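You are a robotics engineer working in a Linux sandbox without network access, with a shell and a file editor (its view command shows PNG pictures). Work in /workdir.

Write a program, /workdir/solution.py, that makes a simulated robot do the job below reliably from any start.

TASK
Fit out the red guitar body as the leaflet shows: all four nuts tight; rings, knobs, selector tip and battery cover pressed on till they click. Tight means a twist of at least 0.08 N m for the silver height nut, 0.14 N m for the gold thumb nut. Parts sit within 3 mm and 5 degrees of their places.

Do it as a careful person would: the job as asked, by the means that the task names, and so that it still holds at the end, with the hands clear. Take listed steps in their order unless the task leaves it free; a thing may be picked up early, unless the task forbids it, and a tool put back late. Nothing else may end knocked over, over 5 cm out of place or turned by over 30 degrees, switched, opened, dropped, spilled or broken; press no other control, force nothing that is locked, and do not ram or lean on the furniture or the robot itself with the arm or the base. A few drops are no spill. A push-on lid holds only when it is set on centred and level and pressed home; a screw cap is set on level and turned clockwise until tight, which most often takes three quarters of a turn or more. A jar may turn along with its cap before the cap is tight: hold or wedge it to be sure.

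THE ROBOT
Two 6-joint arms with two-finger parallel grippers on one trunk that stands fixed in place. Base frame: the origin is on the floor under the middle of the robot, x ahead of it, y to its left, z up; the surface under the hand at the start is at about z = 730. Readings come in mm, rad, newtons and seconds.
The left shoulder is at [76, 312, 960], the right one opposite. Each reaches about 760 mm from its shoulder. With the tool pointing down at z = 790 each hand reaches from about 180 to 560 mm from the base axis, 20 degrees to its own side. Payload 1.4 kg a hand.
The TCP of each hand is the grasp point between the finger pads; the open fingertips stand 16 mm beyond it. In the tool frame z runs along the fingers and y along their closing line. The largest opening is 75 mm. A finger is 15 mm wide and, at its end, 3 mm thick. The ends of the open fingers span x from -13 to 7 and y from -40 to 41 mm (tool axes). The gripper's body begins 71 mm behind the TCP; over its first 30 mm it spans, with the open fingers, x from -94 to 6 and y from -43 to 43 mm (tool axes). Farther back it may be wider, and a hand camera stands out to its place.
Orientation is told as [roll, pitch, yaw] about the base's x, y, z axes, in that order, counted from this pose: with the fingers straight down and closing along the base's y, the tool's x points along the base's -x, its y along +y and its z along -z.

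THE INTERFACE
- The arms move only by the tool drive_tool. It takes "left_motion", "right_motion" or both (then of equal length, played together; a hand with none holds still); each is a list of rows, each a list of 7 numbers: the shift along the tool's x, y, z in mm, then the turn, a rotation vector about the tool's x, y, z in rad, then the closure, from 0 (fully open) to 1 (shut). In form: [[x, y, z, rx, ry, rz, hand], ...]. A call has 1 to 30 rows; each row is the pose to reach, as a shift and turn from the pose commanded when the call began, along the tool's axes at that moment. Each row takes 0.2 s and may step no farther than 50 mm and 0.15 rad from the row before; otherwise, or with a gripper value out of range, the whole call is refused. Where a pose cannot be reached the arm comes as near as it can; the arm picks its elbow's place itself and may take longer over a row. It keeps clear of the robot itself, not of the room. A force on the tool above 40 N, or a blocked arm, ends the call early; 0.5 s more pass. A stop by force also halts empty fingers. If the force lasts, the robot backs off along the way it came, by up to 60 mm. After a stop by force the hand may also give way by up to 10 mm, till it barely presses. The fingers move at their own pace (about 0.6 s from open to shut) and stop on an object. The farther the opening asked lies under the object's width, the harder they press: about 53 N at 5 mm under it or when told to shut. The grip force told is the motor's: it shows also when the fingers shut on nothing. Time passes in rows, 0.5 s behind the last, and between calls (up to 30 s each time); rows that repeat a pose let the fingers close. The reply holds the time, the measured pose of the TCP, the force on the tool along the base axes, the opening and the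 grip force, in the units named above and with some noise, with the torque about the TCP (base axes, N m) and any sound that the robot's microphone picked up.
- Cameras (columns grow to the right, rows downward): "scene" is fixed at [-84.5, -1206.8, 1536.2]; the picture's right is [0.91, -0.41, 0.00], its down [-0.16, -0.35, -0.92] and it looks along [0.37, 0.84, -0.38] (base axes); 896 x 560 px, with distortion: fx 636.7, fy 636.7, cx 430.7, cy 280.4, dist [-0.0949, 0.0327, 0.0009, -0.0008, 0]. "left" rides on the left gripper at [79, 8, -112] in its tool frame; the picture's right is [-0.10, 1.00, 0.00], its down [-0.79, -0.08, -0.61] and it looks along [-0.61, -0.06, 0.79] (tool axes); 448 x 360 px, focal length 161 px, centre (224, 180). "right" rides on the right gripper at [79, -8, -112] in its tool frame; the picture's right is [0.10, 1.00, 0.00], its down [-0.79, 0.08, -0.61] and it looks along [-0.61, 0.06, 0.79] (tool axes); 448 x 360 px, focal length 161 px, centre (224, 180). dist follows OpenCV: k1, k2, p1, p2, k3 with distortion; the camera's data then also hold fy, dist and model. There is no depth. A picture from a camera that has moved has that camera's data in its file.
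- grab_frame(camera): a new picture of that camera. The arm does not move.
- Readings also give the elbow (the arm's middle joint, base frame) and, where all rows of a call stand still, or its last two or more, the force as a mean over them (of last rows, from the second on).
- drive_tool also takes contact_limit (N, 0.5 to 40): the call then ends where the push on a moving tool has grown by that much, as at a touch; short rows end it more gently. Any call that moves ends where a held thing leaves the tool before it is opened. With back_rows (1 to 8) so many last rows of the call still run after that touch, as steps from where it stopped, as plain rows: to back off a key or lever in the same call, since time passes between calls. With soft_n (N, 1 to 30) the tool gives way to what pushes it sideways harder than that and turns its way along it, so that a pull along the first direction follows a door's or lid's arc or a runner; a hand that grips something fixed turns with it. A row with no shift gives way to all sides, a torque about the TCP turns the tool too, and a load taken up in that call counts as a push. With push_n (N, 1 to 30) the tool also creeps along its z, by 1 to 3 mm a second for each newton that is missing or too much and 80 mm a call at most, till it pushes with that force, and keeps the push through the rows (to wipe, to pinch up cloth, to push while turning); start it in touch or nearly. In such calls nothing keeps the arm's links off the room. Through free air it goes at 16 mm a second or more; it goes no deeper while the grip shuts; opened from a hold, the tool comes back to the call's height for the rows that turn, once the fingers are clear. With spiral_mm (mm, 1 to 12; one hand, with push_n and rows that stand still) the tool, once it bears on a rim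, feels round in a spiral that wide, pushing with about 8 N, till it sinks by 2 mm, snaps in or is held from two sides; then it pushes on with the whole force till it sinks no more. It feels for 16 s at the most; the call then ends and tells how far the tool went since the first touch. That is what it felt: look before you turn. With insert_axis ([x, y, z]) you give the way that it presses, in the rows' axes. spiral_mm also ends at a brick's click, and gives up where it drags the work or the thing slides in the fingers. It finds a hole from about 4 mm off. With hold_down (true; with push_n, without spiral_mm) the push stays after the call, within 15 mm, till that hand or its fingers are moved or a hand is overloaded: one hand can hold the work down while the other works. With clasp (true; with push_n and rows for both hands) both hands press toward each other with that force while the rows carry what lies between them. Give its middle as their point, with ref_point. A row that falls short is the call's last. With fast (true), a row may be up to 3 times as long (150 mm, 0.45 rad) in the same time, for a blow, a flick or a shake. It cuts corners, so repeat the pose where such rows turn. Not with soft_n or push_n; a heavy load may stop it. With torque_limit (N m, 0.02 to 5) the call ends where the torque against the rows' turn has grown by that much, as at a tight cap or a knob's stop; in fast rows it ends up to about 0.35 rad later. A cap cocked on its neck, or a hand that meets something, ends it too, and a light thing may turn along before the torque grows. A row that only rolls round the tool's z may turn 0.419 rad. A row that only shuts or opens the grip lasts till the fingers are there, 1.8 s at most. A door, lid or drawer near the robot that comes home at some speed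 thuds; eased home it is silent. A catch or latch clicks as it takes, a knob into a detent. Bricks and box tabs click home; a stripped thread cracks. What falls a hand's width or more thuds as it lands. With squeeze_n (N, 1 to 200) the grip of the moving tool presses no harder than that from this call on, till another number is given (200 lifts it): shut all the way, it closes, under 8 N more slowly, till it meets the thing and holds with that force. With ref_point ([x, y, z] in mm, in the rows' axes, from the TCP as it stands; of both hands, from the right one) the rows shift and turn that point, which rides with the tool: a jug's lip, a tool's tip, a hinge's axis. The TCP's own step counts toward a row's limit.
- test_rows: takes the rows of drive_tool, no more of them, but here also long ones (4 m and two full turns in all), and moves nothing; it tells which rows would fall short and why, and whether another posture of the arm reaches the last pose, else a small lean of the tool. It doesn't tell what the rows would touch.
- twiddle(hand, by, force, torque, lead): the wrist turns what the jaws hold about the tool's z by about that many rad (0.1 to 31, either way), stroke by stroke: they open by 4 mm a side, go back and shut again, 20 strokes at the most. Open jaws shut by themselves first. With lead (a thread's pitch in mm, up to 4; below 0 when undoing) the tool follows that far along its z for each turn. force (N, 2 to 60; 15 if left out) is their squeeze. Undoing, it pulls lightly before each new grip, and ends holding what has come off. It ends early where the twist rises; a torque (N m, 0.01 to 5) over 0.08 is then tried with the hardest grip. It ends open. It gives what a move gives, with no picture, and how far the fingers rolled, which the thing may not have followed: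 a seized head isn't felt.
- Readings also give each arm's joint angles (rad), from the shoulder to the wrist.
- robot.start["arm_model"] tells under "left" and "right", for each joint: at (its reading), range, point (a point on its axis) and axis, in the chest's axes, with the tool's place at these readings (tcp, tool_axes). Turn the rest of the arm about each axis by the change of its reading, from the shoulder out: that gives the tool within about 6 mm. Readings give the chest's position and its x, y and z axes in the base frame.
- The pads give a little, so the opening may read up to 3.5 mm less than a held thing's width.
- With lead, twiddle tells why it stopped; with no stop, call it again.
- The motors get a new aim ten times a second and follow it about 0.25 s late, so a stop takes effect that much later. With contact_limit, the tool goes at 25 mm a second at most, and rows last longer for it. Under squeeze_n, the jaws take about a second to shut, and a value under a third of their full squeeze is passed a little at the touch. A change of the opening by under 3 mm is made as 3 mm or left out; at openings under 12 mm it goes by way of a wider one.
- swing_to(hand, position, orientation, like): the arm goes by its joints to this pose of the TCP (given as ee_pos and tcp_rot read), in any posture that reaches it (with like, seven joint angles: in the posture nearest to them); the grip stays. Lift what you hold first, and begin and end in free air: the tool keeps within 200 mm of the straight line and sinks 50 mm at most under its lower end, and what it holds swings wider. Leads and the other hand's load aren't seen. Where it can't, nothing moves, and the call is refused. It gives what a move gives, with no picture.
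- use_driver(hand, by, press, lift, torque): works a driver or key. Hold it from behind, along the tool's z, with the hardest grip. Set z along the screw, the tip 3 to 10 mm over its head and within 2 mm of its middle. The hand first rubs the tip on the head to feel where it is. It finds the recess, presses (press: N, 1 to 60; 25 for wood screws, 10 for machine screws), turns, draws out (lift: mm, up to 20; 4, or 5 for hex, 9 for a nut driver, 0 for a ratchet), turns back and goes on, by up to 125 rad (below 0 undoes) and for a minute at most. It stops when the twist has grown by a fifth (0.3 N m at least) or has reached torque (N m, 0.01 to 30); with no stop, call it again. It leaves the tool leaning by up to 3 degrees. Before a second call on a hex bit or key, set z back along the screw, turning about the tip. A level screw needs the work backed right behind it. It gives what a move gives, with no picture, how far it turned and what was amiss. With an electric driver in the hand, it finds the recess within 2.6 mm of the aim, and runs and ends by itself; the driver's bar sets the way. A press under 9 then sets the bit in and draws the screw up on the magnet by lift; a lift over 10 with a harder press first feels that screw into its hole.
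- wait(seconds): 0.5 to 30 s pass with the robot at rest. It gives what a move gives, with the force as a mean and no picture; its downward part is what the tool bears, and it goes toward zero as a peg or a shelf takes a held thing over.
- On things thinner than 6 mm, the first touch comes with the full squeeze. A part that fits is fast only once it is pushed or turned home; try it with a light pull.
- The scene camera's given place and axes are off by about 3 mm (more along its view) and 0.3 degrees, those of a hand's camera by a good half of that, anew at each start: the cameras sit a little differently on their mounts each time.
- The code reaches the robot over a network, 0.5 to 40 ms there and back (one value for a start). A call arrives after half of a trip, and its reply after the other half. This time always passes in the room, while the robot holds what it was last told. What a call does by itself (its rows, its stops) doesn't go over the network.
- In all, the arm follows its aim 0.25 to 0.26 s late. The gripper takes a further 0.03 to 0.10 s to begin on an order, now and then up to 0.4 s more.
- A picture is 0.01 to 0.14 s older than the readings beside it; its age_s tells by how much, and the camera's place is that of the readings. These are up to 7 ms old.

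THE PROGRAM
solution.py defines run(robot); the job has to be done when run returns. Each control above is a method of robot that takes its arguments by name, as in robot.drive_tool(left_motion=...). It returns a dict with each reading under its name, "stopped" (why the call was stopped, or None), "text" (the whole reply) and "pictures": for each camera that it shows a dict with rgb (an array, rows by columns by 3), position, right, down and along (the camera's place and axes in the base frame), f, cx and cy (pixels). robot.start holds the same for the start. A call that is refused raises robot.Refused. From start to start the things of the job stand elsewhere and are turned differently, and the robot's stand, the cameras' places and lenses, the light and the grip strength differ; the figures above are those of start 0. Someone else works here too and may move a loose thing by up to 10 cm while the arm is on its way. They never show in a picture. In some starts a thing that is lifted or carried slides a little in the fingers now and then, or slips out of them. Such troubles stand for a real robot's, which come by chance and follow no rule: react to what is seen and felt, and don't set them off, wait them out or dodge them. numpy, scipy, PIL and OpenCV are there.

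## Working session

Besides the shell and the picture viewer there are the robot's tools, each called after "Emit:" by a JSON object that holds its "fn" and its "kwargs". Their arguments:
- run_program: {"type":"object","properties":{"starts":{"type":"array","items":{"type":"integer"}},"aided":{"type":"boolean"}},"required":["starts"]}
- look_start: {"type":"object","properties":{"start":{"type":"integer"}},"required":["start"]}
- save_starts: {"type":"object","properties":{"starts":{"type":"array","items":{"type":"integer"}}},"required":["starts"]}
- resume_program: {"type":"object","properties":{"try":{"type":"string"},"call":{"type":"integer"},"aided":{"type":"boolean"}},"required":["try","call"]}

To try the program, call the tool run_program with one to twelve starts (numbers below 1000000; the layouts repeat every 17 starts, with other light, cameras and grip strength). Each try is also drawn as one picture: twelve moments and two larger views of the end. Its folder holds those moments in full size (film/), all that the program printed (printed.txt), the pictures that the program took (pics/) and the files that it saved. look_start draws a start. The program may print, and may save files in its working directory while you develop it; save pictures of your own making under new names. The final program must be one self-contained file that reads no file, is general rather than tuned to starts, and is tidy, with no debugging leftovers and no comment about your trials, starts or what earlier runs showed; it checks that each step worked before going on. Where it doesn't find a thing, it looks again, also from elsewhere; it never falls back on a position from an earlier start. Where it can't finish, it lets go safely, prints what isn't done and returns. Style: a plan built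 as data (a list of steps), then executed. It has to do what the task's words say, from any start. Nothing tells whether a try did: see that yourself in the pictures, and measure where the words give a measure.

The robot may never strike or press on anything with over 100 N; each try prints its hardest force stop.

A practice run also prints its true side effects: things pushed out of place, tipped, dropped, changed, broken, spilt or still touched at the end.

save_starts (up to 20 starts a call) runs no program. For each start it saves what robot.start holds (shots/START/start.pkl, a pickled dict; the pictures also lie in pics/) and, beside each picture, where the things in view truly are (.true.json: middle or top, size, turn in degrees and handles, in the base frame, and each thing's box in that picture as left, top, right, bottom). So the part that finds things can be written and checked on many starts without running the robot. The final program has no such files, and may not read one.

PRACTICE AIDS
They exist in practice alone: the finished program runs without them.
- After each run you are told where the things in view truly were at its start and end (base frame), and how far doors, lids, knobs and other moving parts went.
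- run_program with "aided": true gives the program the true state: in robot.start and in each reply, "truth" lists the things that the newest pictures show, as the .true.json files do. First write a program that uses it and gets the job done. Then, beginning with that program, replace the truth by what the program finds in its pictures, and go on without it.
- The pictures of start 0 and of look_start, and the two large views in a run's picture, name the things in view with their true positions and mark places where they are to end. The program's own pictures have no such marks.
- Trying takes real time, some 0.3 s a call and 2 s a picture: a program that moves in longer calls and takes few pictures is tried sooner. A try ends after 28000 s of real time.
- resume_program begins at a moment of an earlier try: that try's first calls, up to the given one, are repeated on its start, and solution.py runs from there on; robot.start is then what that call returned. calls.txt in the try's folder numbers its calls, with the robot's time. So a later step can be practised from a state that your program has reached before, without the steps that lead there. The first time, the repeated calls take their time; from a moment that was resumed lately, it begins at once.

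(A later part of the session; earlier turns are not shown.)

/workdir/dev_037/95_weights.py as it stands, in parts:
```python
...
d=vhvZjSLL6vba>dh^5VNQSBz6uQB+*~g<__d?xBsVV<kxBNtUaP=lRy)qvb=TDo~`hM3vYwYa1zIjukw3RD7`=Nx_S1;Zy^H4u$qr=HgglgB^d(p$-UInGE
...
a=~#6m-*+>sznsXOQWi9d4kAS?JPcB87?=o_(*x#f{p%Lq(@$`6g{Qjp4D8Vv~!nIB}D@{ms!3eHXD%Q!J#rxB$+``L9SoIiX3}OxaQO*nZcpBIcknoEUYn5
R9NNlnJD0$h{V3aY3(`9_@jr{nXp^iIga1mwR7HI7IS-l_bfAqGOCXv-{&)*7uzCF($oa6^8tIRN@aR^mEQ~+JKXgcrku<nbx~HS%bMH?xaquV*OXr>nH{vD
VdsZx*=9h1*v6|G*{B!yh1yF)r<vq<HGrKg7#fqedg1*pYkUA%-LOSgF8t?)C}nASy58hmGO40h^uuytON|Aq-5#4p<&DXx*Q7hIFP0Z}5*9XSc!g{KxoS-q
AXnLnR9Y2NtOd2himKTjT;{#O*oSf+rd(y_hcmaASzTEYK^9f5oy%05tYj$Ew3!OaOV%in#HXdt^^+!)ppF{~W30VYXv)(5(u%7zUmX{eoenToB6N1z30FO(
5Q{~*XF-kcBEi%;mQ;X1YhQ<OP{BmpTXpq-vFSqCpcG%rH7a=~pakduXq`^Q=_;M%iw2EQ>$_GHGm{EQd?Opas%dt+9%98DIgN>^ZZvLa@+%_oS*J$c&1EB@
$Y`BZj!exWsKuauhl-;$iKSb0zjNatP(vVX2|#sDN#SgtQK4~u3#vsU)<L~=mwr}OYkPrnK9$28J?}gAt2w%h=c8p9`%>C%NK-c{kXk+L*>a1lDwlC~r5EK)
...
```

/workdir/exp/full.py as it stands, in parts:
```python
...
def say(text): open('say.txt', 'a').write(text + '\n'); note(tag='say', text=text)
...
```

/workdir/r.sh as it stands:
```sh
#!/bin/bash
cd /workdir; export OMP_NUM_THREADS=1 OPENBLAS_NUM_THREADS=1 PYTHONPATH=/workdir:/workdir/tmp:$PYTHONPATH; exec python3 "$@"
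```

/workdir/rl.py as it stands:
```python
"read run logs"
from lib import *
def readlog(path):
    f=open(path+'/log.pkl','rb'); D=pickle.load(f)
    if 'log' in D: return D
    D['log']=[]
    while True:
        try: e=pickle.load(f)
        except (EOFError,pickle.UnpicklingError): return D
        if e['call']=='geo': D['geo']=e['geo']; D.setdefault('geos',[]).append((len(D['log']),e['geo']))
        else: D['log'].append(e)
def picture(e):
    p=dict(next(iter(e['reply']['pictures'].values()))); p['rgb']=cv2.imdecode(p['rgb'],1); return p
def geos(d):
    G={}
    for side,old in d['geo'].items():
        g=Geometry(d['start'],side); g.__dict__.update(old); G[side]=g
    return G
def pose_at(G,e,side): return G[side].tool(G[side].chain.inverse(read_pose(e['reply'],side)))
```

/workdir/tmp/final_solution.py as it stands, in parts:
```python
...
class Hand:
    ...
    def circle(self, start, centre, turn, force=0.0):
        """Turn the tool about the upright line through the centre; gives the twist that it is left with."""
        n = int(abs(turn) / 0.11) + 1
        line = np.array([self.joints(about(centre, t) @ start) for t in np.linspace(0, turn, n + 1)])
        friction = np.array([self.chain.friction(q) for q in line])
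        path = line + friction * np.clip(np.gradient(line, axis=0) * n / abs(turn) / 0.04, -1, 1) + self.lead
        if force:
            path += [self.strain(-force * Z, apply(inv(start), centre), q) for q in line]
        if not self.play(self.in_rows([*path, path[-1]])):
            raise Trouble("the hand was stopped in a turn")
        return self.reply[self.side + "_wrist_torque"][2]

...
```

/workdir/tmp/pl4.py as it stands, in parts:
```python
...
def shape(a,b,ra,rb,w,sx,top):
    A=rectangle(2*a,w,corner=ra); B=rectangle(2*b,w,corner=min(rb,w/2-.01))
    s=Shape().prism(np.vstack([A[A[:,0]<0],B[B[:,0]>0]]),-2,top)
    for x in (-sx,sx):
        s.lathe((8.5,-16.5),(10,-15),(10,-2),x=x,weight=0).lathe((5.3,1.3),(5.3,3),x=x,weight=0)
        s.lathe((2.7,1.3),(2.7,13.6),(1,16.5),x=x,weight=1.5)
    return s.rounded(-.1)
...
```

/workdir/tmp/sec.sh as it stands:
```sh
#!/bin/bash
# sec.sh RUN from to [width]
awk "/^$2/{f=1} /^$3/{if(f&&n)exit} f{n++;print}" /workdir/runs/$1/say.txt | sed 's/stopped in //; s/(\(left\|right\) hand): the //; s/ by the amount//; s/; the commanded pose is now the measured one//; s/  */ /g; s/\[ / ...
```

```bash
cd /workdir && awk '/^knob/{n++} n==2' runs/037_start222/say.txt | sed 's/stopped in //; s/(\(left\|right\) hand): the //; s/ by the amount//; s/; the commanded pose is now the measured one//; s/  */ /g; s/\[ /[/g; s/strain.*//; s/found [0-9/]* //' | cut -c1-110 | grep -v "press 14\|press 20\|press 26" | head -120; grep -n "def bar_shape" -A10 dev/20_shapes.py
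```

```text
knob t 3702 call 1624 real 2412 cpu 277
 seen [1.45] [0.79] [70.4 -166.3 -27.5] T0 err [-1.9 -0.2 0.5] trueT 0
 plan 5.7 take 1.1 onward 1.7 stops 0
 seen [1.07, 1.43] [0.77, 0.81] [72.1 -165.8 -27.5] T0 err [-0.3 0.3 0.5] trueT 0
 right tilt 15 final True opening 39 miss [0.3 0.3 -0.4]
 width 18.9 of 21.0
 load 0.79 value 1.11 gain -0.04 moved 0.7 err [0. 0.3 0.1] trueT 0
 fitting at tilt 14 lift 0.0
 load 0.70 value 0.96 gain 0.21 moved 5.2 err [3.8 -0.5 -3.2] trueT 1
 base 0.84 [-93.3 -83.6 2. ]
 load 0.72 value 1.03 gain -0.00 moved 0.3 err [3.3 -0.3 -2.9] trueT 10
 base 0.78 [-93.5 -83.4 2. ]
 dab 0 aim [0. 0.] top 12.0 landed [-1.1 0.4 9.8] now [0.7 -2.7 3.5]
 press 32 stopped stops so far: 3 | row 6 arm was blocked
 load 0.70 value 0.96 gain 0.01 moved 0.2 err [4.2 -0.3 -4.5] trueT 10
 base 0.76 [-93.3 -83.4 2. ]
 dab 1 aim [0.5 0. ] top 12.0 landed [0.3 -1.2 10.9] now [0.6 -1.1 10.8]
 load 0.72 value 1.07 gain 0.01 moved 0.2 err [4.4 0. -3.7] trueT 9
 base 0.80 [-93.5 -83.4 2. ]
 dab 2 aim [0.5 0.5] top 12.0 landed [0.7 -1.1 4.2] now [0.7 -1.1 4.2]
 press 32 stopped stops so far: 4 | row 6 arm was blocked
 wider 0.49 0.58 [-1. 5.8 0.6]
 load 0.72 value 1.20 gain 0.01 moved 0.3 err [6.1 0.2 -3.6] trueT 9
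 base 0.64 [-84.9 -82.1 2.4]
 dab 3 aim [0.5 0.5] top 12.0 landed [-0. 0.9 13.5] now [0.2 1.2 13.3]
 load 0.72 value 1.03 gain 0.04 moved 0.3 err [-0.9 -1. -2. ] trueT 9
 base 0.76 [-93.3 -85. 2.2]
 dab 4 aim [1. 0.5] top 13.3 landed [-1. 1.2 13.8] now [-2.2 2.1 15.3]
 load 0.75 value 1.21 gain 0.02 moved 0.0 err [-0.1 -2.2 -3.4] trueT 8
 base 0.83 [-93.6 -84.4 2.1]
 dab 5 aim [1.2 0.5] top 15.3 landed [1.3 -0.6 10.5] now [0.4 -1.4 10.3]
 load 0.75 value 1.01 gain 0.02 moved 0.1 err [0.1 -1.9 -2.1] trueT 9
 base 0.78 [-93.5 -83.5 2.2]
 dab 6 aim [1.2 0.8] top 15.3 landed [-0.3 1.5 12.8] now [-1.2 1.4 12.5]
 load 0.72 value 1.13 gain 0.01 moved 0.1 err [0.6 -1.8 -3.8] trueT 9
 base 0.85 [-93.4 -83.9 2. ]
 dab 7 aim [-1.2 -0.8] top 15.3 landed [-0.6 -1.6 12.1] now [-1.9 -1.2 11.8]
 load 0.75 value 1.16 gain 0.02 moved 0.1 err [0.5 -1.6 -2.5] trueT 8
 base 0.80 [-93.5 -83.6 2.2]
 dab 8 aim [1.5 0.8] top 15.3 landed [0.9 0.3 14.9] now [-0.1 0.5 13.3]
 load 0.74 value 1.10 gain 0.02 moved 0.1 err [0.8 -1.5 -3. ] trueT 8
 base 0.83 [-93.5 -84.1 2.1]
 dab 9 aim [-1.5 -0.5] top 15.3 landed [-1.8 -0.3 12.7] now [-2.9 -0.6 12.1]
 load 0.72 value 1.04 gain 0.01 moved 0.1 err [0.9 -1.8 -2.5] trueT 9
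 base 0.85 [-93.6 -84. 2. ]
 dab 10 aim [1.8 1. ] top 15.3 landed [1.7 0.7 13. ] now [0.8 0.5 12.5]
 load 0.72 value 1.09 gain 0.02 moved 0.1 err [0.5 -1.5 -3. ] trueT 9
 base 0.85 [-93.5 -84.1 2.1]
 dab 11 aim [-1.2 -0.8] top 15.3 landed [-1.3 -1.6 12.1] now [-2.6 -1.5 12. ]
 load 0.76 value 1.15 gain 0.02 moved 0.1 err [0.4 -1.8 -3. ] trueT 9
 base 0.84 [-93.5 -83.4 2.1]
 dab 12 aim [1.8 1.2] top 15.3 landed [-0.1 3. 13.5] now [0.2 3.7 13.4]
 load 0.75 value 1.04 gain 0.01 moved 0.0 err [1. -1.3 -2.8] trueT 9
 base 0.83 [-93.4 -83.7 2.1]
 dab 13 aim [1.8 1.2] top 15.3 landed [2.7 -0.1 13.5] now [2.4 -0.3 12.9]
 load 0.70 value 1.02 gain 0.02 moved 0.1 err [1.8 -0.6 -2.7] trueT 9
 base 0.77 [-93.5 -83.7 2.1]
 dab 14 aim [-0.5 -0.2] top 15.3 landed [0.1 -1.8 12.7] now [-1.7 -0.6 15.3]
 load 0.73 value 1.08 gain 0.02 moved 0.1 err [1.8 -1.4 -3. ] trueT 9
 base 0.80 [-93.5 -83.5 2.1]
 dab 15 aim [1.5 1.5] top 15.3 landed [2.4 -0.7 12.7] now [0.3 -1.3 9.9]
 press 32 stopped stops so far: 5 | row 6 arm was blocked
 load 0.72 value 0.97 gain 0.02 moved 0.1 err [4.4 -1.3 -3.3] trueT 8
 base 0.73 [-93.8 -83.5 1.9]
 dab 16 aim [1.5 1.5] top 15.3 landed [1.4 1.4 9.4] now [-0.1 1.8 9.4]
 press 32 stopped stops so far: 6 | row 5 arm was blocked
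 load 0.73 value 0.91 gain 0.02 moved 0.3 err [4.2 -1.1 -3. ] trueT 8
 base 0.78 [-93.7 -83.6 1.9]
 dab 17 aim [-0.8 -0.2] top 15.3 landed [-1.9 -0.5 8.1] now [-1.9 -0.5 8.1]
 press 32 stopped stops so far: 7 | row 6 arm was blocked
 TROUBLE the knob did not go in | stops so far: 7 | row 6 arm was blocked
 wider 0.48 0.46 [-6.5 0.3 -0.3]
 load 0.72 value 1.13 gain -0.00 moved 0.7 err [0.4 0.4 -3. ] trueT 9
 put at [-186. -144. -36.] tilt 14 slant 9 lift 0.0 miss [-2. -0.6 -2.3]
 seen [1.54] [0.84] [-186.2 -145. -27.5] T0 err [-1.6 0.1 0.5] trueT 0
 plan 2.8 take 1.1 onward 1.7 stops 0
 wider 0.23 0.29 [-11.6 -8.1 3.3]
 seen [1.51, 1.11] [0.84, 0.78] [-186.3 -145. -27.5] T0 err [-1.6 0.1 0.5] trueT 0
 left tilt 0 final True opening 39 miss [0.6 2.1 0.8]
 width 18.9 of 21.0
 wider 0.23 0.26 [-12.3 -8.3 2.9]
 load 0.77 value 0.62 gain -0.01 moved 0.5 err [-2. -1. -0.] trueT 1
 fitting at tilt 0 lift 0.0
 load 0.79 value 0.60 gain 0.00 moved 0.3 err [4.8 2.4 -0.9] trueT 1
 base 0.63 [-84.4 -84.1 2.2]
 load 0.73 value 0.54 gain -0.01 moved 0.1 err [5. 3. -1.] trueT 0
 base 0.61 [-84.2 -83.9 2.2]
 dab 0 aim [0. 0.] top 12.0 landed [0.2 -0.9 9.5] now [0.5 -3.7 2. ]
 press 32 z 16.3 F [-2.2, 2.8, 25.7] w 18.9 
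 eased z 18.3 F [-4.1, 3.2, -2.2] w 18.9
 load 0.82 value 0.89 gain -0.01 moved 0.3 err [5.5 2.3 -1.7] trueT 4
 base 0.44 [-91.8 -83.7 1.8]
 dab 1 aim [-0.2 0.5] top 12.0 landed [-1.1 -2.3 5.2] now [-1.1 -2.3 5.2]
 press 32 z 16.1 F [-0.4, -0.4, 25.5] w 18.9 
 eased z 17.7 F [-0.6, -0.8, -0.4] w 18.9
 load 0.82 value 0.74 gain -0.00 moved 0.1 err [4.2 3.3 -0.4] trueT 3
 base 0.55 [-85.2 -83.6 1.8]
 dab 2 aim [-0.2 0.5] top 12.0 landed [-1.6 -0.7 8. ] now [-2.2 -5.6 -3.1]
 press 32 z 16.4 F [0.5, -0.1, 28.2] w 18.9 
 eased z 19.0 F [-2.2, 2.6, 0.7] w 18.9
 load 0.82 value 0.79 gain 0.00 moved 0.0 err [5.8 2.2 -1.1] trueT 3
 base 0.46 [-92.2 -83.7 1.8]
 dab 3 aim [0. 0.5] top 12.0 landed [0.3 -0.3 7.8] now [-0.6 -4.6 -2.2]
 press 32 z 14.3 F [-3.2, 1.2, 25.9] w 18.9 
 eased z 17.6 F [1.1, -1.7, 1.6] w 18.9
 load 0.82 value 0.73 gain -0.00 moved 0.1 err [6. 2.5 -1.2] trueT 3
 base 0.44 [-91.2 -83.7 1.9]
 dab 4 aim [-0.5 1. ] top 12.0 landed [-0.1 0.1 9.6] now [-1.1 -4.6 -2. ]
 press 32 z 15.2 F [-1.2, 0.3, 26.6] w 18.9 
 eased z 17.7 F [4.6, -4.1, 1.7] w 18.9
 TROUBLE the knob did not go in | 
 load 0.85 value 0.83 gain -0.00 moved 0.1 err [-1.5 -1.4 -1.7] trueT 3
 wider 0.45 0.45 [-7.1 -3.7 0.6]
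 put at [-66. -156. -36.] tilt 0 slant 0 lift 0.0 miss [0.6 -0.2 0.6]
 wider 0.46 0.46 [-9.2 -3.8 1.6]
 wider 0.36 0.39 [-9.9 -7.1 2.8]
 seen [1.58] [0.85] [-64.9 -155.2 -27.5] T0 err [-2.3 -0.1 0.5] trueT 0
 plan 3.9 take 1.2 onward 2.5 stops 0
 wider 0.42 0.42 [-7.7 -4.3 2.5]
 seen [1.32, 1.08] [0.85, 0.87] [-64.2 -155.9 -27.5] T0 err [-1.6 -0.8 0.5] trueT 0
18:def bar_shape(width, length, half, y, bore):
19-    shape = Shape().prism(rectangle(width, length), -half, half)
20-    return shape.mark(circle(bore, 0, y, 10), half).mark(circle(bore, 0, -y, 10), half).rounded(0.15)
21-
22-
23-def plate_shape():
24-    square, arched = rectangle(97.6, 29.9, corner=6.5), rectangle(97.6, 29.9, corner=13)
25-    shape = Shape().prism(np.vstack([square[square[:, 0] < 0], arched[arched[:, 0] > 0]]), -2, 1.0)
26-    for x in (-SHAFT_X, SHAFT_X):
27-        shape.lathe((8.5, -16.5), (10, -15), (10, -2), x=x, weight=0.5).lathe((5.3, 1), (5.3, 3), x=x, weight=0)
28-        shape.lathe((2.7, 1), (2.7, 13.6), (1, 16.5), x=x, weight=1.5)
```

```bash
cd /workdir && sed -n 120,310p dev/45_hand.py
```

```text
        return [self.joints(nudge(start, twist * t)) for t in np.linspace(0, 1, n + 1)[1:]]

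    def lowest(self, T):
        load = [] if self.load is None else [apply(self.hold, self.load.kind.corners)]
        return apply(T, np.vstack([HAND_CORNERS, *load]))[:, 2].min()

    def headroom(self, T, floor=SAFE_Z):
        """How far the hand at this pose stays over a floor and over the things that stand fixed on the bench."""
        above = self.ground.clearance(self.geometry, T[None], self.opening)[1, 0] if self.ground else np.inf
        return min(self.lowest(T) - floor, above)

    def travel(self, goal, rest=2):
        """Go through free air, high over the work; the goal is a pose or joint angles."""
        far = goal.ndim == 1 or np.linalg.norm(twist_to(self.pose, goal) * [1, 1, 0, 60, 60, 60]) > 30
        if far:
            self.bias = np.eye(4)
        end, path = goal if goal.ndim == 1 else self.joints(goal), []
        for q in np.linspace(self.q, end, 13 * far):
            T = self.geometry.tool(q)
            with contextlib.suppress(Trouble):
                path.append(q if self.headroom(T) > 0 else self.joints(raised(T, -self.headroom(T))))
        if not self.play(self.in_rows(self.paced(path + [end]) + [end + self.lead] * rest)):
            raise Trouble("the arm was stopped on its way")
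        if far and rest:
            self.relax()

    def rise(self, height):
        self.glide(raised(self.pose, height), shake=(), step=8)

    def glide(self, goal, force=None, shake=MILD, step=5.0):
        """Go straight to a pose, leading the joints by their friction, and shake them to rest; gives the miss."""
        start = self.pose
        way = twist_to(start, goal)
        n = int(max(np.linalg.norm(way[:3]) / step, np.linalg.norm(way[3:]) / 0.06)) + 1
        line = np.array([self.q, *self.line(start, goal, n)])
        friction = self.chain.friction(line[-1])
        path = list(line[1:] + friction * np.clip(np.diff(line, axis=0) * n / 0.002, -1, 1))
        path += [line[-1] + share * SHAKE * friction for share in (*shake, 0)] if len(shake) else path[-1:] * 2
        if not self.play(self.in_rows(np.array(path) + self.lead + (0 if force is None else self.strain(force)))):
            raise Trouble("the hand was stopped")
        return twist_to(goal, self.pose)

    def settle(self, goal, within=0.8):
        """Come to rest on a pose in free air, learning what the joints fall short by."""
        for slack in (1, 1.15, 1.3, 1.5, 2):
            miss = self.glide(goal, shake=THOROUGH, step=10)
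            limit = 0.5 * self.chain.friction(self.q)
            self.trim = np.clip(self.trim + 0.2 * (self.joints(goal) - self.q), -limit, limit)
            if np.linalg.norm(miss[:3] * [1, 1, 0.4]) < slack * within:
                break

    def come_down(self, goal, height, within):
        """Go down to a pose from over it, anew if the hand misses it; gives the miss."""
        for attempt in range(4):
            if attempt or np.linalg.norm(twist_to(goal, self.pose) * [1, 1, 0, 40, 40, 40]) > 2 * within:
                self.settle(raised(goal, height), within)
            miss = self.glide(goal)[:3]
            if np.linalg.norm(miss) > within + 0.5:
                miss = self.glide(goal, shake=1.15 * MILD)[:3]
            if np.linalg.norm(miss) < within + 1.5:
                break
        return miss

    def rates(self):
        """How the TCP moves with each joint."""
        return self.geometry.body[:3, :3].T @ self.chain.jacobian(self.q)[:3]

    def dip(self, depth):
        """Go down (or up) a little by the shoulder alone, which alone keeps its line in spite of the friction."""
        turn, aim = -depth / self.rates()[2, 1], self.aim.copy()
        aim[1] = (self.q + self.lead + np.sign(turn) * self.chain.friction(self.q))[1]
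        if not self.play([aim + share * turn * np.eye(6)[1] for share in np.linspace(0, 1, int(abs(depth) / 2.5) + 2)]):
            raise Trouble("the hand was stopped")

    def over(self, goal, height):
        """The pose from which a dip by this height ends on the goal."""
        way = self.rates()[:, 1]
        return frame(goal[:3, 3] + way * height / way[2], goal[:3, :3])

    def circle(self, start, centre, turn, force=0.0):
        """Turn the tool about the upright line through the centre; gives the twist that it is left with."""
        n = int(abs(turn) / 0.11) + 1
        line = np.array([self.joints(about(centre, t) @ start) for t in np.linspace(0, turn, n + 1)])
        friction = np.array([self.chain.friction(q) for q in line])
        path = line + friction * np.clip(np.gradient(line, axis=0) * n / abs(turn) / 0.04, -1, 1) + self.lead
        if force:
            path += [self.strain(-force * Z, apply(inv(start), centre), q) for q in line]
        if not self.play(self.in_rows([*path, path[-1]])):
            raise Trouble("the hand was stopped in a turn")
        return self.reply[self.side + "_wrist_torque"][2]

    def wiggle(self, force=2.0, size=3.0, rows=12):
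        """Push down with the shoulder and the elbow, and stir the wrist so that the load slides into a hole."""
        strain, friction = self.strain(-force * Z), self.chain.friction(self.q)
        aim = self.q + self.lead + strain + friction * np.sign(strain) * [0, 1, 0, 0, 0, 0]
        turns = np.arange(rows) * np.pi / 2.5
        stir = size * np.sin(np.linspace(0.5, np.pi, rows))[:, None] ** 0.5 * 0.8 * friction
        stir *= np.c_[np.zeros((rows, 3)), np.cos(turns), np.sin(turns), 0.7 * np.cos(1.6 * turns)]
        self.play(self.in_rows(aim + stir))

    def strain(self, force, point=None, q=None):
        """How far each joint's command has to lead so that a point of the tool pushes with this force."""
        q = self.q if q is None else q
        point = point if point is not None else np.zeros(3) if self.load is None else self.hold[:3, 3]
        jacobian = self.chain.jacobian(q, apply(self.chain.forward(q), point))[:3]
        return jacobian.T @ (self.geometry.body[:3, :3] @ force) / (1000 * STIFFNESS)

    def pushing(self, force, point):
        """The strain for a downward push, which leans toward the forearm as far as the weak wrist needs it."""
        straight, aside = self.strain(-force * Z, point), np.array([self.strain(way, point) for way in (X, Y)])
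        excess = straight[3:5] - np.clip(straight[3:5], -MOST_STRAIN[1], MOST_STRAIN[1])
        strain = straight - np.linalg.solve(aside[:, 3:5].T, excess) @ aside
        return strain * min(1, MOST_STRAIN[0] / np.abs(strain[:3]).max())

    def press(self, most, point=None):
        """Push down harder and harder, up to this force or till there is a click, and ease off."""
        rest, last, clicks = self.q + self.lead, self.pushing(2, point), self.clicks
        for force in np.arange(14, most + 1, 6):
            strain = self.pushing(force, point)
            if not self.play(self.in_rows([*(rest + np.linspace(last, strain, 5)[1:]), rest + strain, rest + strain])):
                say(f"    press {force} stopped {last_stop()}")
                return
            last = strain
            say(f"    press {force} {reading(self)} strain {strain * 100}")
            if self.clicks > clicks:
                break
        self.play(self.in_rows(rest + np.linspace(last, self.pushing(2, point), 6)[1:]))
        say(f"    eased {reading(self)}")

    def in_rows(self, path):
        """The path, with steps that are too long for a row cut up."""
        rows, last = [], self.aim
        for q in path:
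            move = twist_to(self.chain.forward(last), self.chain.forward(q))
            n = int(max(np.linalg.norm(move[:3]) / 42, np.linalg.norm(move[3:]) / 0.13)) + 1
            rows += list(np.linspace(last, q, n + 1)[1:])
            last = q
        return rows

    def look(self):
        reply = self.robot.grab_frame(camera=self.side)
        picture = reply["pictures"][self.side]
        self.listen(reply)
        self.bias = np.eye(4)
        T = self.pose
        pieces = hand_pieces(self.width) + ([(self.load.kind.shape, self.hold)] if self.load else [])
        view = View(picture, T @ self.geometry.mount, [(shape, T @ local) for shape, local in pieces])
        view.tool = T
        note(tag="view", view=view)
        return view

    def align(self, view, marks):
        """Put the hand and its picture into the frame of marks that were seen at this pose."""
        self.bias = inv(marks)
        view.move(self.bias)

    def gaze(self, target, distance, tilt, turn=0.0, lean=0.0):
        """The tool pose from which the camera sees the target clear of the fingers."""
        out = target - self.shoulder
        R = rot(np.arctan2(out[1], out[0]) * Z) @ rot(lean * X) @ rot(-tilt * Y) @ rot(turn * Z) @ DOWN
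        return frame(target - R @ (self.geometry.mount[:3, 3] + distance * unit(np.array([-0.17, 0, 1]))), R)

    def reachable_gaze(self, target, distance, tilt=0.0, turn=0.0, lean=0.0, floor=SAFE_Z):
        """The gaze nearest to the one asked that the arm can take, or None."""
        for more in (0, 0.15, -0.15, 0.3, -0.3, 0.45, 0.6, 0.75, 0.9):
            for farther in (0, 25, 50, 80):
                T = self.gaze(target, distance + farther, tilt + more, turn, lean)
                if self.chain.room(self.geometry.rough_joints(T)) > 0.08 and self.headroom(T, floor) > 0:
                    return T
        return None

    def sees(self, T, points):
        """Whether the camera at this tool pose sees these points past the body and the open fingers."""
        eye = apply(T, self.geometry.mount[:3, 3])
        screens = FIXTURES + [(shape, T @ local) for shape, local in hand_pieces(FULL_OPENING)]
        return not any(shape.blocks(apply(inv(pose), points), apply(inv(pose), eye)).any() for shape, pose in screens)

    def peek(self, gaze, target, n=150000):
        """The gaze, or if the body hides the target from there, a pose that is turned in any way and sees round it."""
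        if self.sees(gaze, target[None]):
            return gaze
        R, mount = Rotation.from_quat(RANDOM.normal(size=(n, 4))).as_matrix(), self.geometry.mount
        rays = np.c_[RANDOM.uniform(-0.8, 0.8, (n, 2)), np.ones(n)]
        sights = RANDOM.uniform(150, 300, (n, 1)) * unit(rays)
        T = np.tile(np.eye(4), (n, 1, 1))
        T[:, :3, :3], T[:, :3, 3] = R, target - (R @ apply(mount, sights)[..., None])[..., 0]
        usable = (R[:, 2, 2] < -0.2) & (T[:, 2, 3] > SAFE_Z) & (self.chain.room(self.geometry.rough_joints(T)) > 0.08)
        order = np.argsort(np.linalg.norm(sights, axis=1) * np.linalg.norm(rays, axis=1) ** 0.5)
        spots = target + np.array([0 * X, 25 * X, -25 * X])
        nearest = T[order[usable[order]][:2000]]
        return next((pose for pose in nearest if self.sees(pose, spots) and self.headroom(pose, 10) > 30), gaze)
```

```bash
cd /workdir && cat > tmp/clk.py <<'E'
import glob,re,collections
C=collections.Counter()
for f in sorted(glob.glob('runs/03[4567]_start*/say.txt')):
    for sec in re.split(r'\n(?=\S)',open(f).read()):
        name=sec.split(' t ')[0]
        if name not in('ring','knob','selector tip','battery cover'): continue
        for att in sec.split('  fitting at')[1:]:
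            att=att.split('TROUBLE'); tr=len(att)>1; why=att[1][:30] if tr else ''; att=att[0]
            mv=[float(x) for x in re.findall(r'moved ([\d.]+)',att)]; pr=len(re.findall(r'press 14',att)); dabs=att.count('  dab ')
            C[name,min(pr,6),tr]+=1
            if mv and max(mv)>2.8 or tr: print(f[5:17],name,'moved',max(mv or [0]),'dabs',dabs,'presses',pr,why,re.findall(r'trueT (\d+)',att)[-1:])
print(sorted(C.items()))
E
python3 tmp/clk.py | cut -c1-1200 | tail -60
```

```text
034_start170 knob moved 8.2 dabs 5 presses 5  the knob did not go in | stop ['5']
034_start185 ring moved 0 dabs 0 presses 0  the arm was stopped on its wa []
034_start185 battery cover moved 4.5 dabs 17 presses 17  []
037_start222 knob moved 5.2 dabs 18 presses 5  the knob did not go in | stop ['8']
037_start222 knob moved 0.3 dabs 5 presses 5  the knob did not go in | 
    ['3']
037_start222 knob moved 1.1 dabs 5 presses 5  the knob did not go in | 
    ['2']
037_start222 knob moved 0.7 dabs 5 presses 5  the knob did not go in | 
    ['3']
037_start222 knob moved 0.9 dabs 5 presses 5  the knob did not go in | 
    ['4']
037_start222 knob moved 0.4 dabs 5 presses 5  the knob did not go in | 
    ['4']
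037_start222 knob moved 0.6 dabs 5 presses 5  the knob did not go in | 
    ['3']
037_start222 knob moved 0.7 dabs 5 presses 5  the knob did not go in | 
    ['3']
037_start228 ring moved 3.1 dabs 3 presses 3  ['1']
037_start229 selector tip moved 0.5 dabs 22 presses 2  the selector tip did not go i ['179']
037_start229 selector tip moved 0.5 dabs 22 presses 2  the selector tip did not go i ['179']
037_start229 selector tip moved 0.9 dabs 22 presses 3  the selector tip did not go i ['179']
037_start229 selector tip moved 0.5 dabs 21 presses 5  the selector tip did not go i ['179']
037_start229 selector tip moved 7.9 dabs 0 presses 0  a pose was out of reach | 
   ['179']
037_start234 selector tip moved 0.6 dabs 12 presses 5  the selector tip did not go i ['179']
037_start234 selector tip moved 0.6 dabs 14 presses 5  the selector tip did not go i ['179']
037_start234 selector tip moved 9.6 dabs 7 presses 5  the selector tip did not go i ['167']
037_start234 selector tip moved 0.4 dabs 10 presses 5  the selector tip did not go i ['176']
037_start234 selector tip moved 0.3 dabs 8 presses 5  the selector tip did not go i ['178']
037_start234 selector tip moved 1.1 dabs 15 presses 5  the selector tip did not go i ['178']
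037_start234 selector tip moved 0.6 dabs 21 presses 5  the selector tip did not go i ['179']
037_start234 selector tip moved 1.0 dabs 18 presses 5  the selector tip did not go i ['179']
[(('battery cover', 1, False), 40), (('battery cover', 2, False), 6), (('battery cover', 6, False), 1), (('knob', 1, False), 91), (('knob', 5, True), 9), (('ring', 0, True), 1), (('ring', 1, False), 92), (('ring', 2, False), 2), (('ring', 3, False), 2), (('selector tip', 0, True), 1), (('selector tip', 1, False), 46), (('selector tip', 2, True), 2), (('selector tip', 3, True), 1), (('selector tip', 5, True), 9)]
```

```bash
cd /workdir && tmp/sec.sh 037_start229 "bridge" "thumb" 130 | head -75
```

```text
bridge t 1172 call 545 real 889 cpu 92
 seen [0.72] [0.63] [-227.3 82.3 -31. ] T0 err [-0.7 -0.6 0. ] trueT 0
 plan 8.1 take 2.7 onward 3.8 stops 120
 seen [0.71, 0.71] [0.6, 0.62] [-227.2 82.4 -31. ] T0 err [-0.5 -0.5 0. ] trueT 0
 left tilt 30 final True opening 32 miss [0.3 1.9 1.9]
 width 13.0 of 14.0
 TROUBLE the hand was stopped | row 7 held thing left the tool
 lost the load
 seen [0.54] [0.53] [-216.7 88.8 -31. ] T0 err [-0. 5.9 -2. ] trueT 90
 plan 8.7 take 2.7 onward 3.8 stops 120
 seen [0.48, 0.38] [0.49, 0.49] [-215.8 85.6 -31. ] T0 err [0.8 2.7 -2. ] trueT 90
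 plan 8.4 take 2.7 onward 3.8 stops 120
 left tilt 30 final True opening 32 miss [0.3 -0.6 0.9]
 width 9.6 of 14.0
 TROUBLE the bridge did not lie between the fingers as planned | 
 seen [0.56] [0.48] [-214.8 88.4 -31. ] T0 err [-0.2 5.5 -2. ] trueT 90
 plan 12.3 take 3.4 onward 3.8 stops 120
 seen [0.47, 0.13] [0.46, 0.38] [-213.9 82.1 -31. ] T0 err [0.7 -0.8 -2. ] trueT 90
 seen [0.17] [0.69] [-214.4 81.5 -29. ] T90 err [0.3 -1.4 0. ] trueT 90
 plan inf take 3.9 onward 3.8 stops 120
 seen [0.28] [0.62] [-213.7 82.7 -29. ] T90 err [1. -0.2 0. ] trueT 90
 plan inf take 3.9 onward 3.8 stops 120
 slide by [-0. -40. 0.] left tilt 39
 miss [1.3 0.2 1.6] z -3.6 F [0.6, 1.1, 7.2] w 0.0
 miss [-0.4 -2.8 1.2] z -4.0 F [9.6, -0.6, 1.0] w 0.0
 miss [0.3 -3. 1. ] z -4.1 F [8.4, 1.1, 2.0] w 0.0
 seen [0.25] [0.47] [-214.3 45.8 -31. ] T0 err [1.4 5.9 -2. ] trueT 90
 plan 6.9 take 2.5 onward 3.8 stops 0
 seen [0.23, 0.3] [0.46, 0.44] [-214.2 42.8 -31. ] T0 err [1.4 2.9 -2. ] trueT 90
 plan 6.8 take 2.4 onward 3.8 stops 0
 left tilt 23 final True opening 32 miss [-1.6 0.2 0.2]
 width 9.6 of 14.0
 TROUBLE the bridge did not lie between the fingers as planned | 
 black pickup has moved from [-438.6 -48.5 -23. ] to [-452.9 -44.9 -35. ]
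 seen [0.28] [0.83] [-214.7 40.1 -29. ] T90 err [-0.1 0.2 0. ] trueT 90
 plan inf take inf onward 3.8 stops 0
 seen [-0.11] [0.72] [-214.1 39.7 -28.3] T82 err [0.5 -0.2 0.7] trueT 90
 seen [0.18] [0.68] [-214.6 40.2 -29. ] T90 err [0. 0.3 0. ] trueT 90
 plan inf take 3.5 onward 3.8 stops 120
 slide by [-20. -34.6 0. ] left tilt 16
 miss [-0. -1.1 1.6] z -3.3 F [-8.5, 0.0, 5.9] w 0.0
 miss [0.1 -3.3 1.2] z -3.8 F [8.7, -0.7, 1.2] w 0.0
 miss [0.4 -2.9 1. ] z -3.9 F [8.2, -0.9, 1.5] w 0.0
 seen [0.14] [0.68] [-232.6 4.4 -29. ] T90 err [0.1 -0.5 0. ] trueT 90
 plan inf take 2.7 onward 3.8 stops 120
 seen [-0.35] [0.7] [-232.3 4. -29. ] T90 err [0.4 -0.9 0. ] trueT 90
 seen [-0.02] [0.71] [-232.4 4.3 -29. ] T90 err [0.3 -0.6 0. ] trueT 90
 plan inf take inf onward 3.8 stops 0
 slide by [-0. -150. 0.] left tilt 14
 miss [1. 0.4 1.4] z -3.5 F [-4.1, 1.1, 6.9] w 0.0
 miss [2.8 -3.7 1.1] z -3.8 F [5.8, 0.0, 0.8] w 0.0
 miss [1.6 -3. 0.8] z -4.1 F [6.5, -0.4, 2.2] w 0.0
 miss [1. -4.8 0.5] z -4.4 F [5.7, 0.0, 1.5] w 0.0
 miss [1.8 -2.8 0.4] z -4.5 F [5.1, -0.5, 1.9] w 0.0
 seen [0.13] [0.82] [-229.5 -147.8 -29. ] T90 err [0.1 -0.7 0. ] trueT 90
 plan inf take 2.2 onward 3.8 stops 120
 seen [-0.05] [0.77] [-229.9 -148.1 -29. ] T90 err [-0.2 -1. 0. ] trueT 90
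 plan inf take 2.2 onward 3.8 stops 120
 slide by [0. 6. 0.] left tilt 1
 miss [-0.2 0.6 -0. ] z -6.0 F [-1.7, -0.4, 6.1] w 0.0
 miss [1. 0.6 0.1] z -5.9 F [-4.9, -0.3, 5.2] w 0.0
 seen [-0.01] [0.81] [-229.5 -140.5 -29. ] T90 err [-0.9 0.6 0. ] trueT 90
 plan inf take 2.2 onward 3.8 stops 120
 TROUBLE no way was found to take the bridge | 
 seen [0.02] [0.53] [-119.3 -2.6 23.1] T94 err [109.3 138.5 52.1] trueT 90
 seen [-0.04] [0.75] [-229.9 -141.4 -29. ] T90 err [-1.2 -0.3 0. ] trueT 90
 plan inf take 2.2 onward 3.8 stops 120
 seen [0.08] [0.86] [-229.2 -141.2 -28.5] T87 err [-0.6 -0.1 0.5] trueT 90
 plan inf take inf onward 3.8 stops 0
 slide by [-0. -40. 0.] left tilt 4
 miss [1.1 -0.6 0.8] z -4.8 F [-0.8, 1.0, 6.5] w 0.0
 miss [-1.5 -8.7 0.4] z -5.2 F [5.8, 0.6, 2.0] w 0.0
 miss [-2.3 -11.3 0.5] z -5.2 F [5.6, 0.5, 2.1] w 0.0
 heard: thud, thud
 seen [-0.49] [0.51] [-263.9 -189.8 -39.5] T83 err [-39.3 191.3 733.5] trueT 180
```

```bash
cd /workdir && ./r.sh tmp/pv.py 037_start229 "bridge" -216 84 -30 55 12 && cp tmp/a.png tmp/a1.png && ./r.sh tmp/pv.py 037_start229 "bridge" -229 -145 -30 55 6 && cp tmp/a.png tmp/a2.png && ./r.sh tmp/pv.py 037_start229 "tailpiece" -60 0 9 60 6 && cp tmp/a.png tmp/a3.png;  python3 -c "
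import cv2,numpy as np
ims=[cv2.imread(f'tmp/a{i}.png') for i in (1,2)]
w=max(i.shape[1] for i in ims)
cv2.imwrite('tmp/a.png',np.vstack([np.pad(i,[(0,0),(0,w-i.shape[1]),(0,0)]) for i in ims]))"; cat exp/full.py; cat b.sh; cat exp/rec.py | head -80
```

```text
CAP = 4200; T0 = time.time(); real_run = run; BENCH = []
_init = Bench.__init__
def _new(self, robot): _init(self, robot); BENCH.append(self)
Bench.__init__ = _new
NAMES = {'black guitar pickup': BLACK_PICKUP, 'silver guitar pickup': SILVER_PICKUP, 'silver guitar bridge': BRIDGE, 'gold tailpiece': TAILPIECE, 'silver control plate': PLATE, 'pickup selector': SELECTOR, 'blue preamp battery': BATTERY, 'cream pickup ring': RING, 'silver height nut': HEIGHT_NUT, 'gold thumb nut': THUMB_NUT, 'black control knob': KNOB, 'orange selector tip': TIP, 'black battery cover': COVER}
def say(text): open('say.txt', 'a').write(text + '\n'); note(tag='say', text=text)
def extra(text): return ' | '.join(l for l in text.split('\n') if not l.startswith(('left_', 'right_', 'chest', 'head', 't:', 'left joints', 'right joints', 'truth')))[:300]
def reading(hand):
    r = hand.reply; s = hand.side
    return 'z %.1f F %s w %.1f' % (hand.pose[2, 3], r[s + '_ft_force'], hand.width)
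def _true(hand, part):
    b = hand.geometry.body; B = frame([1.35, .9, 0]) @ inv(frame([467 + 50 * round((b[0, 3] - 467) / 50), 42 + 50 * round((b[1, 3] - 42) / 50), 778], rot(-np.pi / 2 * Z)))
    ts = [(apply(B, t['centre']), t) for t in hand.robot.truth or [] if NAMES.get(t['name']) is part.kind]
    return min(ts, key=lambda a: np.linalg.norm(a[0] - part.place)) if ts else (None, None)
def against_truth(hand, part):
    p, t = _true(hand, part)
    return '' if t is None else 'err %s trueT %s' % (part.place - p, t.get('tilt'))
def truth_only(hand, part):
    if not hand.robot.start.get('truth'): return ''
    p, t = _true(hand, part)
    return '' if t is None else 'true %s yaw %s T %s' % (p, t['yaw'], t.get('tilt'))
def known_parts(bench):
    seen = SEEN; dump(None, bench.hands)
    h = bench.hands[0]; keep = h.robot.truth; h.robot.truth = list(seen.values()); out = []
    for p in bench.parts:
        q, t = _true(h, p)
        if t is not None and np.linalg.norm(q - p.place) > 8: out.append('%s off %.0f' % (p.kind.name, np.linalg.norm(q - p.place)))
    h.robot.truth = keep
    return 'body %s known %d %s' % (h.geometry.body[:2, 3], len(bench.parts), out)
def run(robot):
    robot = Rec(robot)
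    try: real_run(robot)
    except Exception: say(traceback.format_exc()); print('CRASH')
    except TimeUp: say('TIME UP'); print('TIME UP')
    say('end t %.0f call %d real %.0f cpu %.0f' % (robot.t, robot.n, time.time() - T0, time.process_time()))
    dump(robot, BENCH[0].hands)
def last_stroke():
    e = [e for e in LOG if e['call'] == 'drive_tool'][-1]; r = e['reply']; side = 'left' if 'left_motion' in e['args'] else 'right'
    return 'Tz %s F %s' % (r[side + '_wrist_torque'][2], r[side + '_ft_force'])
def last_stop():
    for e in list(LOG)[::-1][:14]:
        if e['call'] == 'drive_tool' and (e['reply']['stopped'] or 'out of reach' in e['reply']['text']): return extra(e['reply']['text'])
    return ''
FAILED, BUGS = [], []
_do_step = do_step
def do_step(bench, step):
    robot = bench.hands[0].robot
    say(f"{step.kind.name} t {robot.t:.0f} call {robot.n} real {time.time() - T0:.0f} cpu {time.process_time():.0f}"); dump(robot, bench.hands)
    if step.on in FAILED: return
    try: return _do_step(bench, step)
    except Trouble as error: say(f'  FAILED {error}'); print('FAILED', step.kind.name)
    except Exception:
        say('  BUG ' + traceback.format_exc()[-700:]); print('BUG', step.kind.name); BUGS.append(1)
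        if len(BUGS) > 1: raise
        with contextlib.suppress(Trouble): bench.recover()
    FAILED.append(step.kind)
#!/bin/bash
cd /workdir && python3 build.py exp/rec.py exp/full.py ${1:+exp/$1.py} && python3 -c "exec(open('solution.py').read())"


import pickle, time, traceback, collections
LOG = collections.deque(maxlen=40); SEEN = {}; OUT = []
np.set_printoptions(suppress=True, precision=1, linewidth=200)
class TimeUp(BaseException): pass
def record(entry):
    if not OUT: OUT.append(open('log.pkl', 'wb'))
    LOG.append(entry); pickle.dump(entry, OUT[0])
class Rec:
    "records every call"
    def __init__(s, robot):
        s.r, s.start, s.Refused, s.n, s.truth, s.t = robot, robot.start, robot.Refused, 0, robot.start.get('truth'), 0
        record(dict(call='start', start=robot.start))
    def __getattr__(s, name):
        def call(**kw):
            if time.time() - T0 > CAP: raise TimeUp
            rep = getattr(s.r, name)(**kw); s.n += 1; s.t = rep.get('t', s.t)
            if rep.get('truth'): s.truth = rep['truth']
            keep = dict(rep)
            if name == 'grab_frame':
                for t in rep.get('truth') or []: SEEN[(t['name'], tuple(np.round(np.array(t['centre']) / 8)))] = t
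            else: keep.pop('truth', None)
            if keep.get('pictures'): keep['pictures'] = {c: {**p, 'rgb': cv2.imencode('.png', np.ascontiguousarray(p['rgb']), [cv2.IMWRITE_PNG_COMPRESSION, 1])[1]} for c, p in keep['pictures'].items()}
            record(dict(n=s.n, call=name, args=kw, reply=keep))
            return rep
        return call
def note(**kw):
    if kw.get('tag') == 'text':
        if 'heard' in kw['text']: say('    ' + kw['text'][kw['text'].index('heard'):][:60])
    elif kw.get('tag') == 'view': kw['view'].n = BENCH[0].hands[0].robot.n
    else: record(dict(call='note', **kw))
def dump(robot, hands):
    record(dict(call='geo', geo={h.side: {k: v for k, v in h.geometry.__dict__.items() if k != 'chain'} for h in hands})); OUT[0].flush()
```

View /workdir/tmp/a.png

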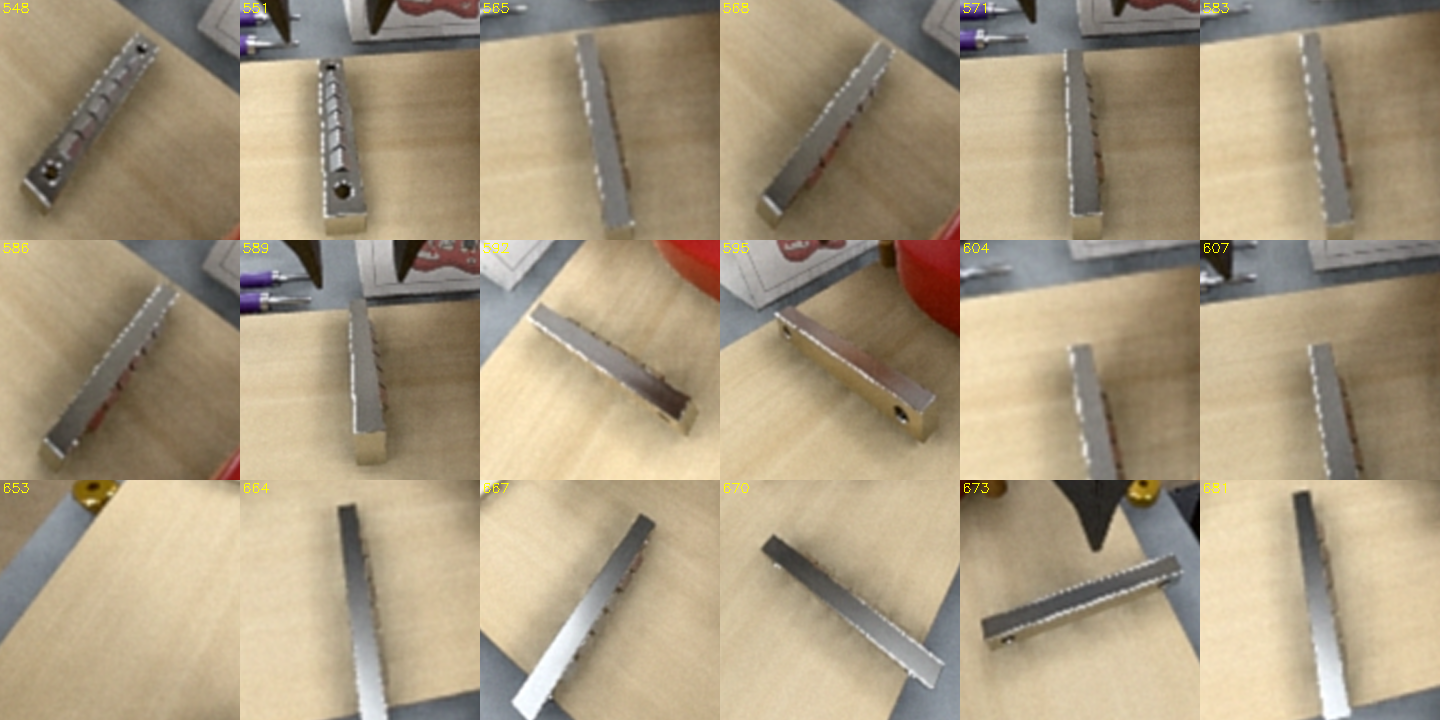

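```bash
cd /workdir && sed -n 1,17p dev/20_shapes.py; grep -n "^class Shape" -A75 dev/10_geom.py | head -100; (./r.sh tmp/ex2.py 037 | tail -1 | cut -c1-400)
```

```text
# ---------------------------------------------------------------- the things of the job (mm)

TABLE_Z, BOARD_Z, BODY_Z = 730.0, 742.0, 778.0
SHAFT_X = 27.8


def pickup_shape():
    side = rectangle(37.3, 69.1, corner=2)
    shape = Shape().solid((side, -11), (side, 11.6), (rectangle(35.3, 67.1, corner=1), 12.6))
    shape.prism(rectangle(34, 66), -13, -11, weight=0).mark(rectangle(36.3, 68.1), 12.7, weight=0.5)
    for x in (-9, 9):
        for y in (np.arange(6) - 2.5) * 10.2:
            shape.mark(circle(2.5, x, y, 6), 13.6, weight=0.6)
    return shape


153:class Shape:
154-    """Convex solids, and samples along the edges that a picture of them may show.
155-
156-    A sample is a row: point, direction, the normals of the two faces, whether it shows
157-    only as an outline, weight, and whether it is a pocket's rim (dark inside).
158-    """
159-
160-    def __init__(self, step=2.5):
161-        self.step, self.solids, self.edges = step, [], np.zeros((0, 15))
162-
163-    def line(self, a, b, n1, n2, smooth=False, weight=1.0, rim=False):
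164-        length = np.linalg.norm(b - a)
165-        n = max(1, round(length / self.step))
166-        points = a + (b - a) * ((np.arange(n) + 0.5) / n)[:, None]
167-        rest = np.r_[unit(b - a), n1, n2, smooth, weight * length / n / self.step, rim]
168-        self.edges = np.vstack([self.edges, np.c_[points, np.tile(rest, (n, 1))]])
169-        return self
170-
171-    def solid(self, *layers, weight=1.0):
172-        """Add the convex hull of (outline, height) layers."""
173-        body = Solid(np.vstack([at_height(*layer) for layer in layers]))
174-        self.solids.append(body)
175-        hull = body.hull
176-        for i, j in np.ndindex(hull.neighbors.shape):
177-            k = hull.neighbors[i, j]
178-            n1, n2 = hull.equations[i, :3], hull.equations[k, :3]
179-            if weight and k > i and n1 @ n2 < 0.9999:
180-                a, b = hull.points[np.delete(hull.simplices[i], j)]
181-                self.line(a, b, n1, n2, n1 @ n2 > 0.6, weight)
182-        return self
183-
184-    def prism(self, outline, low, high, weight=1.0):
185-        return self.solid((outline, low), (outline, high), weight=weight)
186-
187-    def lathe(self, *profile, x=0.0, y=0.0, weight=1.0):
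188-        """Add a turned body from (radius, height) pairs."""
189-        n = 24 if max(r for r, _ in profile) > 4 else 12
190-        return self.solid(*[(circle(r, x, y, n), z) for r, z in profile], weight=weight)
191-
192-    def mark(self, outline, z, side=1, weight=1.0, rim=False):
193-        """Add a closed line on a face that looks up (side 1) or down (side -1)."""
194-        points = at_height(outline, z)
195-        for a, b in zip(points, np.roll(points, -1, 0)):
196-            self.line(a, b, side * Z, side * Z, False, weight, rim)
197-        return self
198-
199-    def rounded(self, inset):
200-        """Draw the edges in a little, as they show on a body whose edges are rounded."""
201-        n1, n2 = self.edges[:, 6:9], self.edges[:, 9:12]
202-        alike = (n1 * n2).sum(1, keepdims=True)
203-        self.edges[:, :3] -= inset * (n1 + n2) / (1 + alike) * (alike < 0.9999)
204-        return self
205-
206-    def corners(self):
207-        return np.vstack([body.corners for body in self.solids])
208-
209-    def skin(self, n):
210-        """About n even samples of the surface: points, and normals as long as the area that each stands for."""
211-        faces = np.vstack([body.hull.points[body.hull.simplices] for body in self.solids])
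212-        normals = np.vstack([body.hull.equations[:, :3] for body in self.solids])
213-        area = np.cumsum(np.linalg.norm(cross(faces[:, 1] - faces[:, 0], faces[:, 2] - faces[:, 0]), axis=1)) / 2
214-        k = np.arange(n)[:, None] + 0.5
215-        i = np.searchsorted(area, k[:, 0] / n * area[-1])
216-        u, v = np.sqrt(k * 0.7549 % 1), k * 0.5698 % 1
217-        points = (1 - u) * faces[i, 0] + u * (1 - v) * faces[i, 1] + u * v * faces[i, 2]
218-        outside = self.gap(points + 0.3 * normals[i]) > 0
219-        return points[outside], normals[i][outside] * area[-1] / n
220-
221-    def blocks(self, points, eye):
222-        hidden = np.zeros(len(points), bool)
223-        for body in self.solids:
224-            near = np.linalg.norm(cross(unit(points - eye), body.middle - eye), axis=1) < body.radius
225-            hidden[near] |= body.blocks(points[near], eye)
226-        return hidden
227-
228-    def gap(self, points):
{'height nut': (61, 3), 'tailpiece': (31, 0), 'bridge': (48, 12), 'thumb nut': (70, 7), 'silver pickup': (30, 2), 'black pickup': (36, 5), 'ring': (76, 6), 'battery': (63, 12), 'selector': (26, 2), 'control plate': (65, 9), 'selector tip': (76, 26), 'knob': (80, 5), 'battery cover': (24, 1)}
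```

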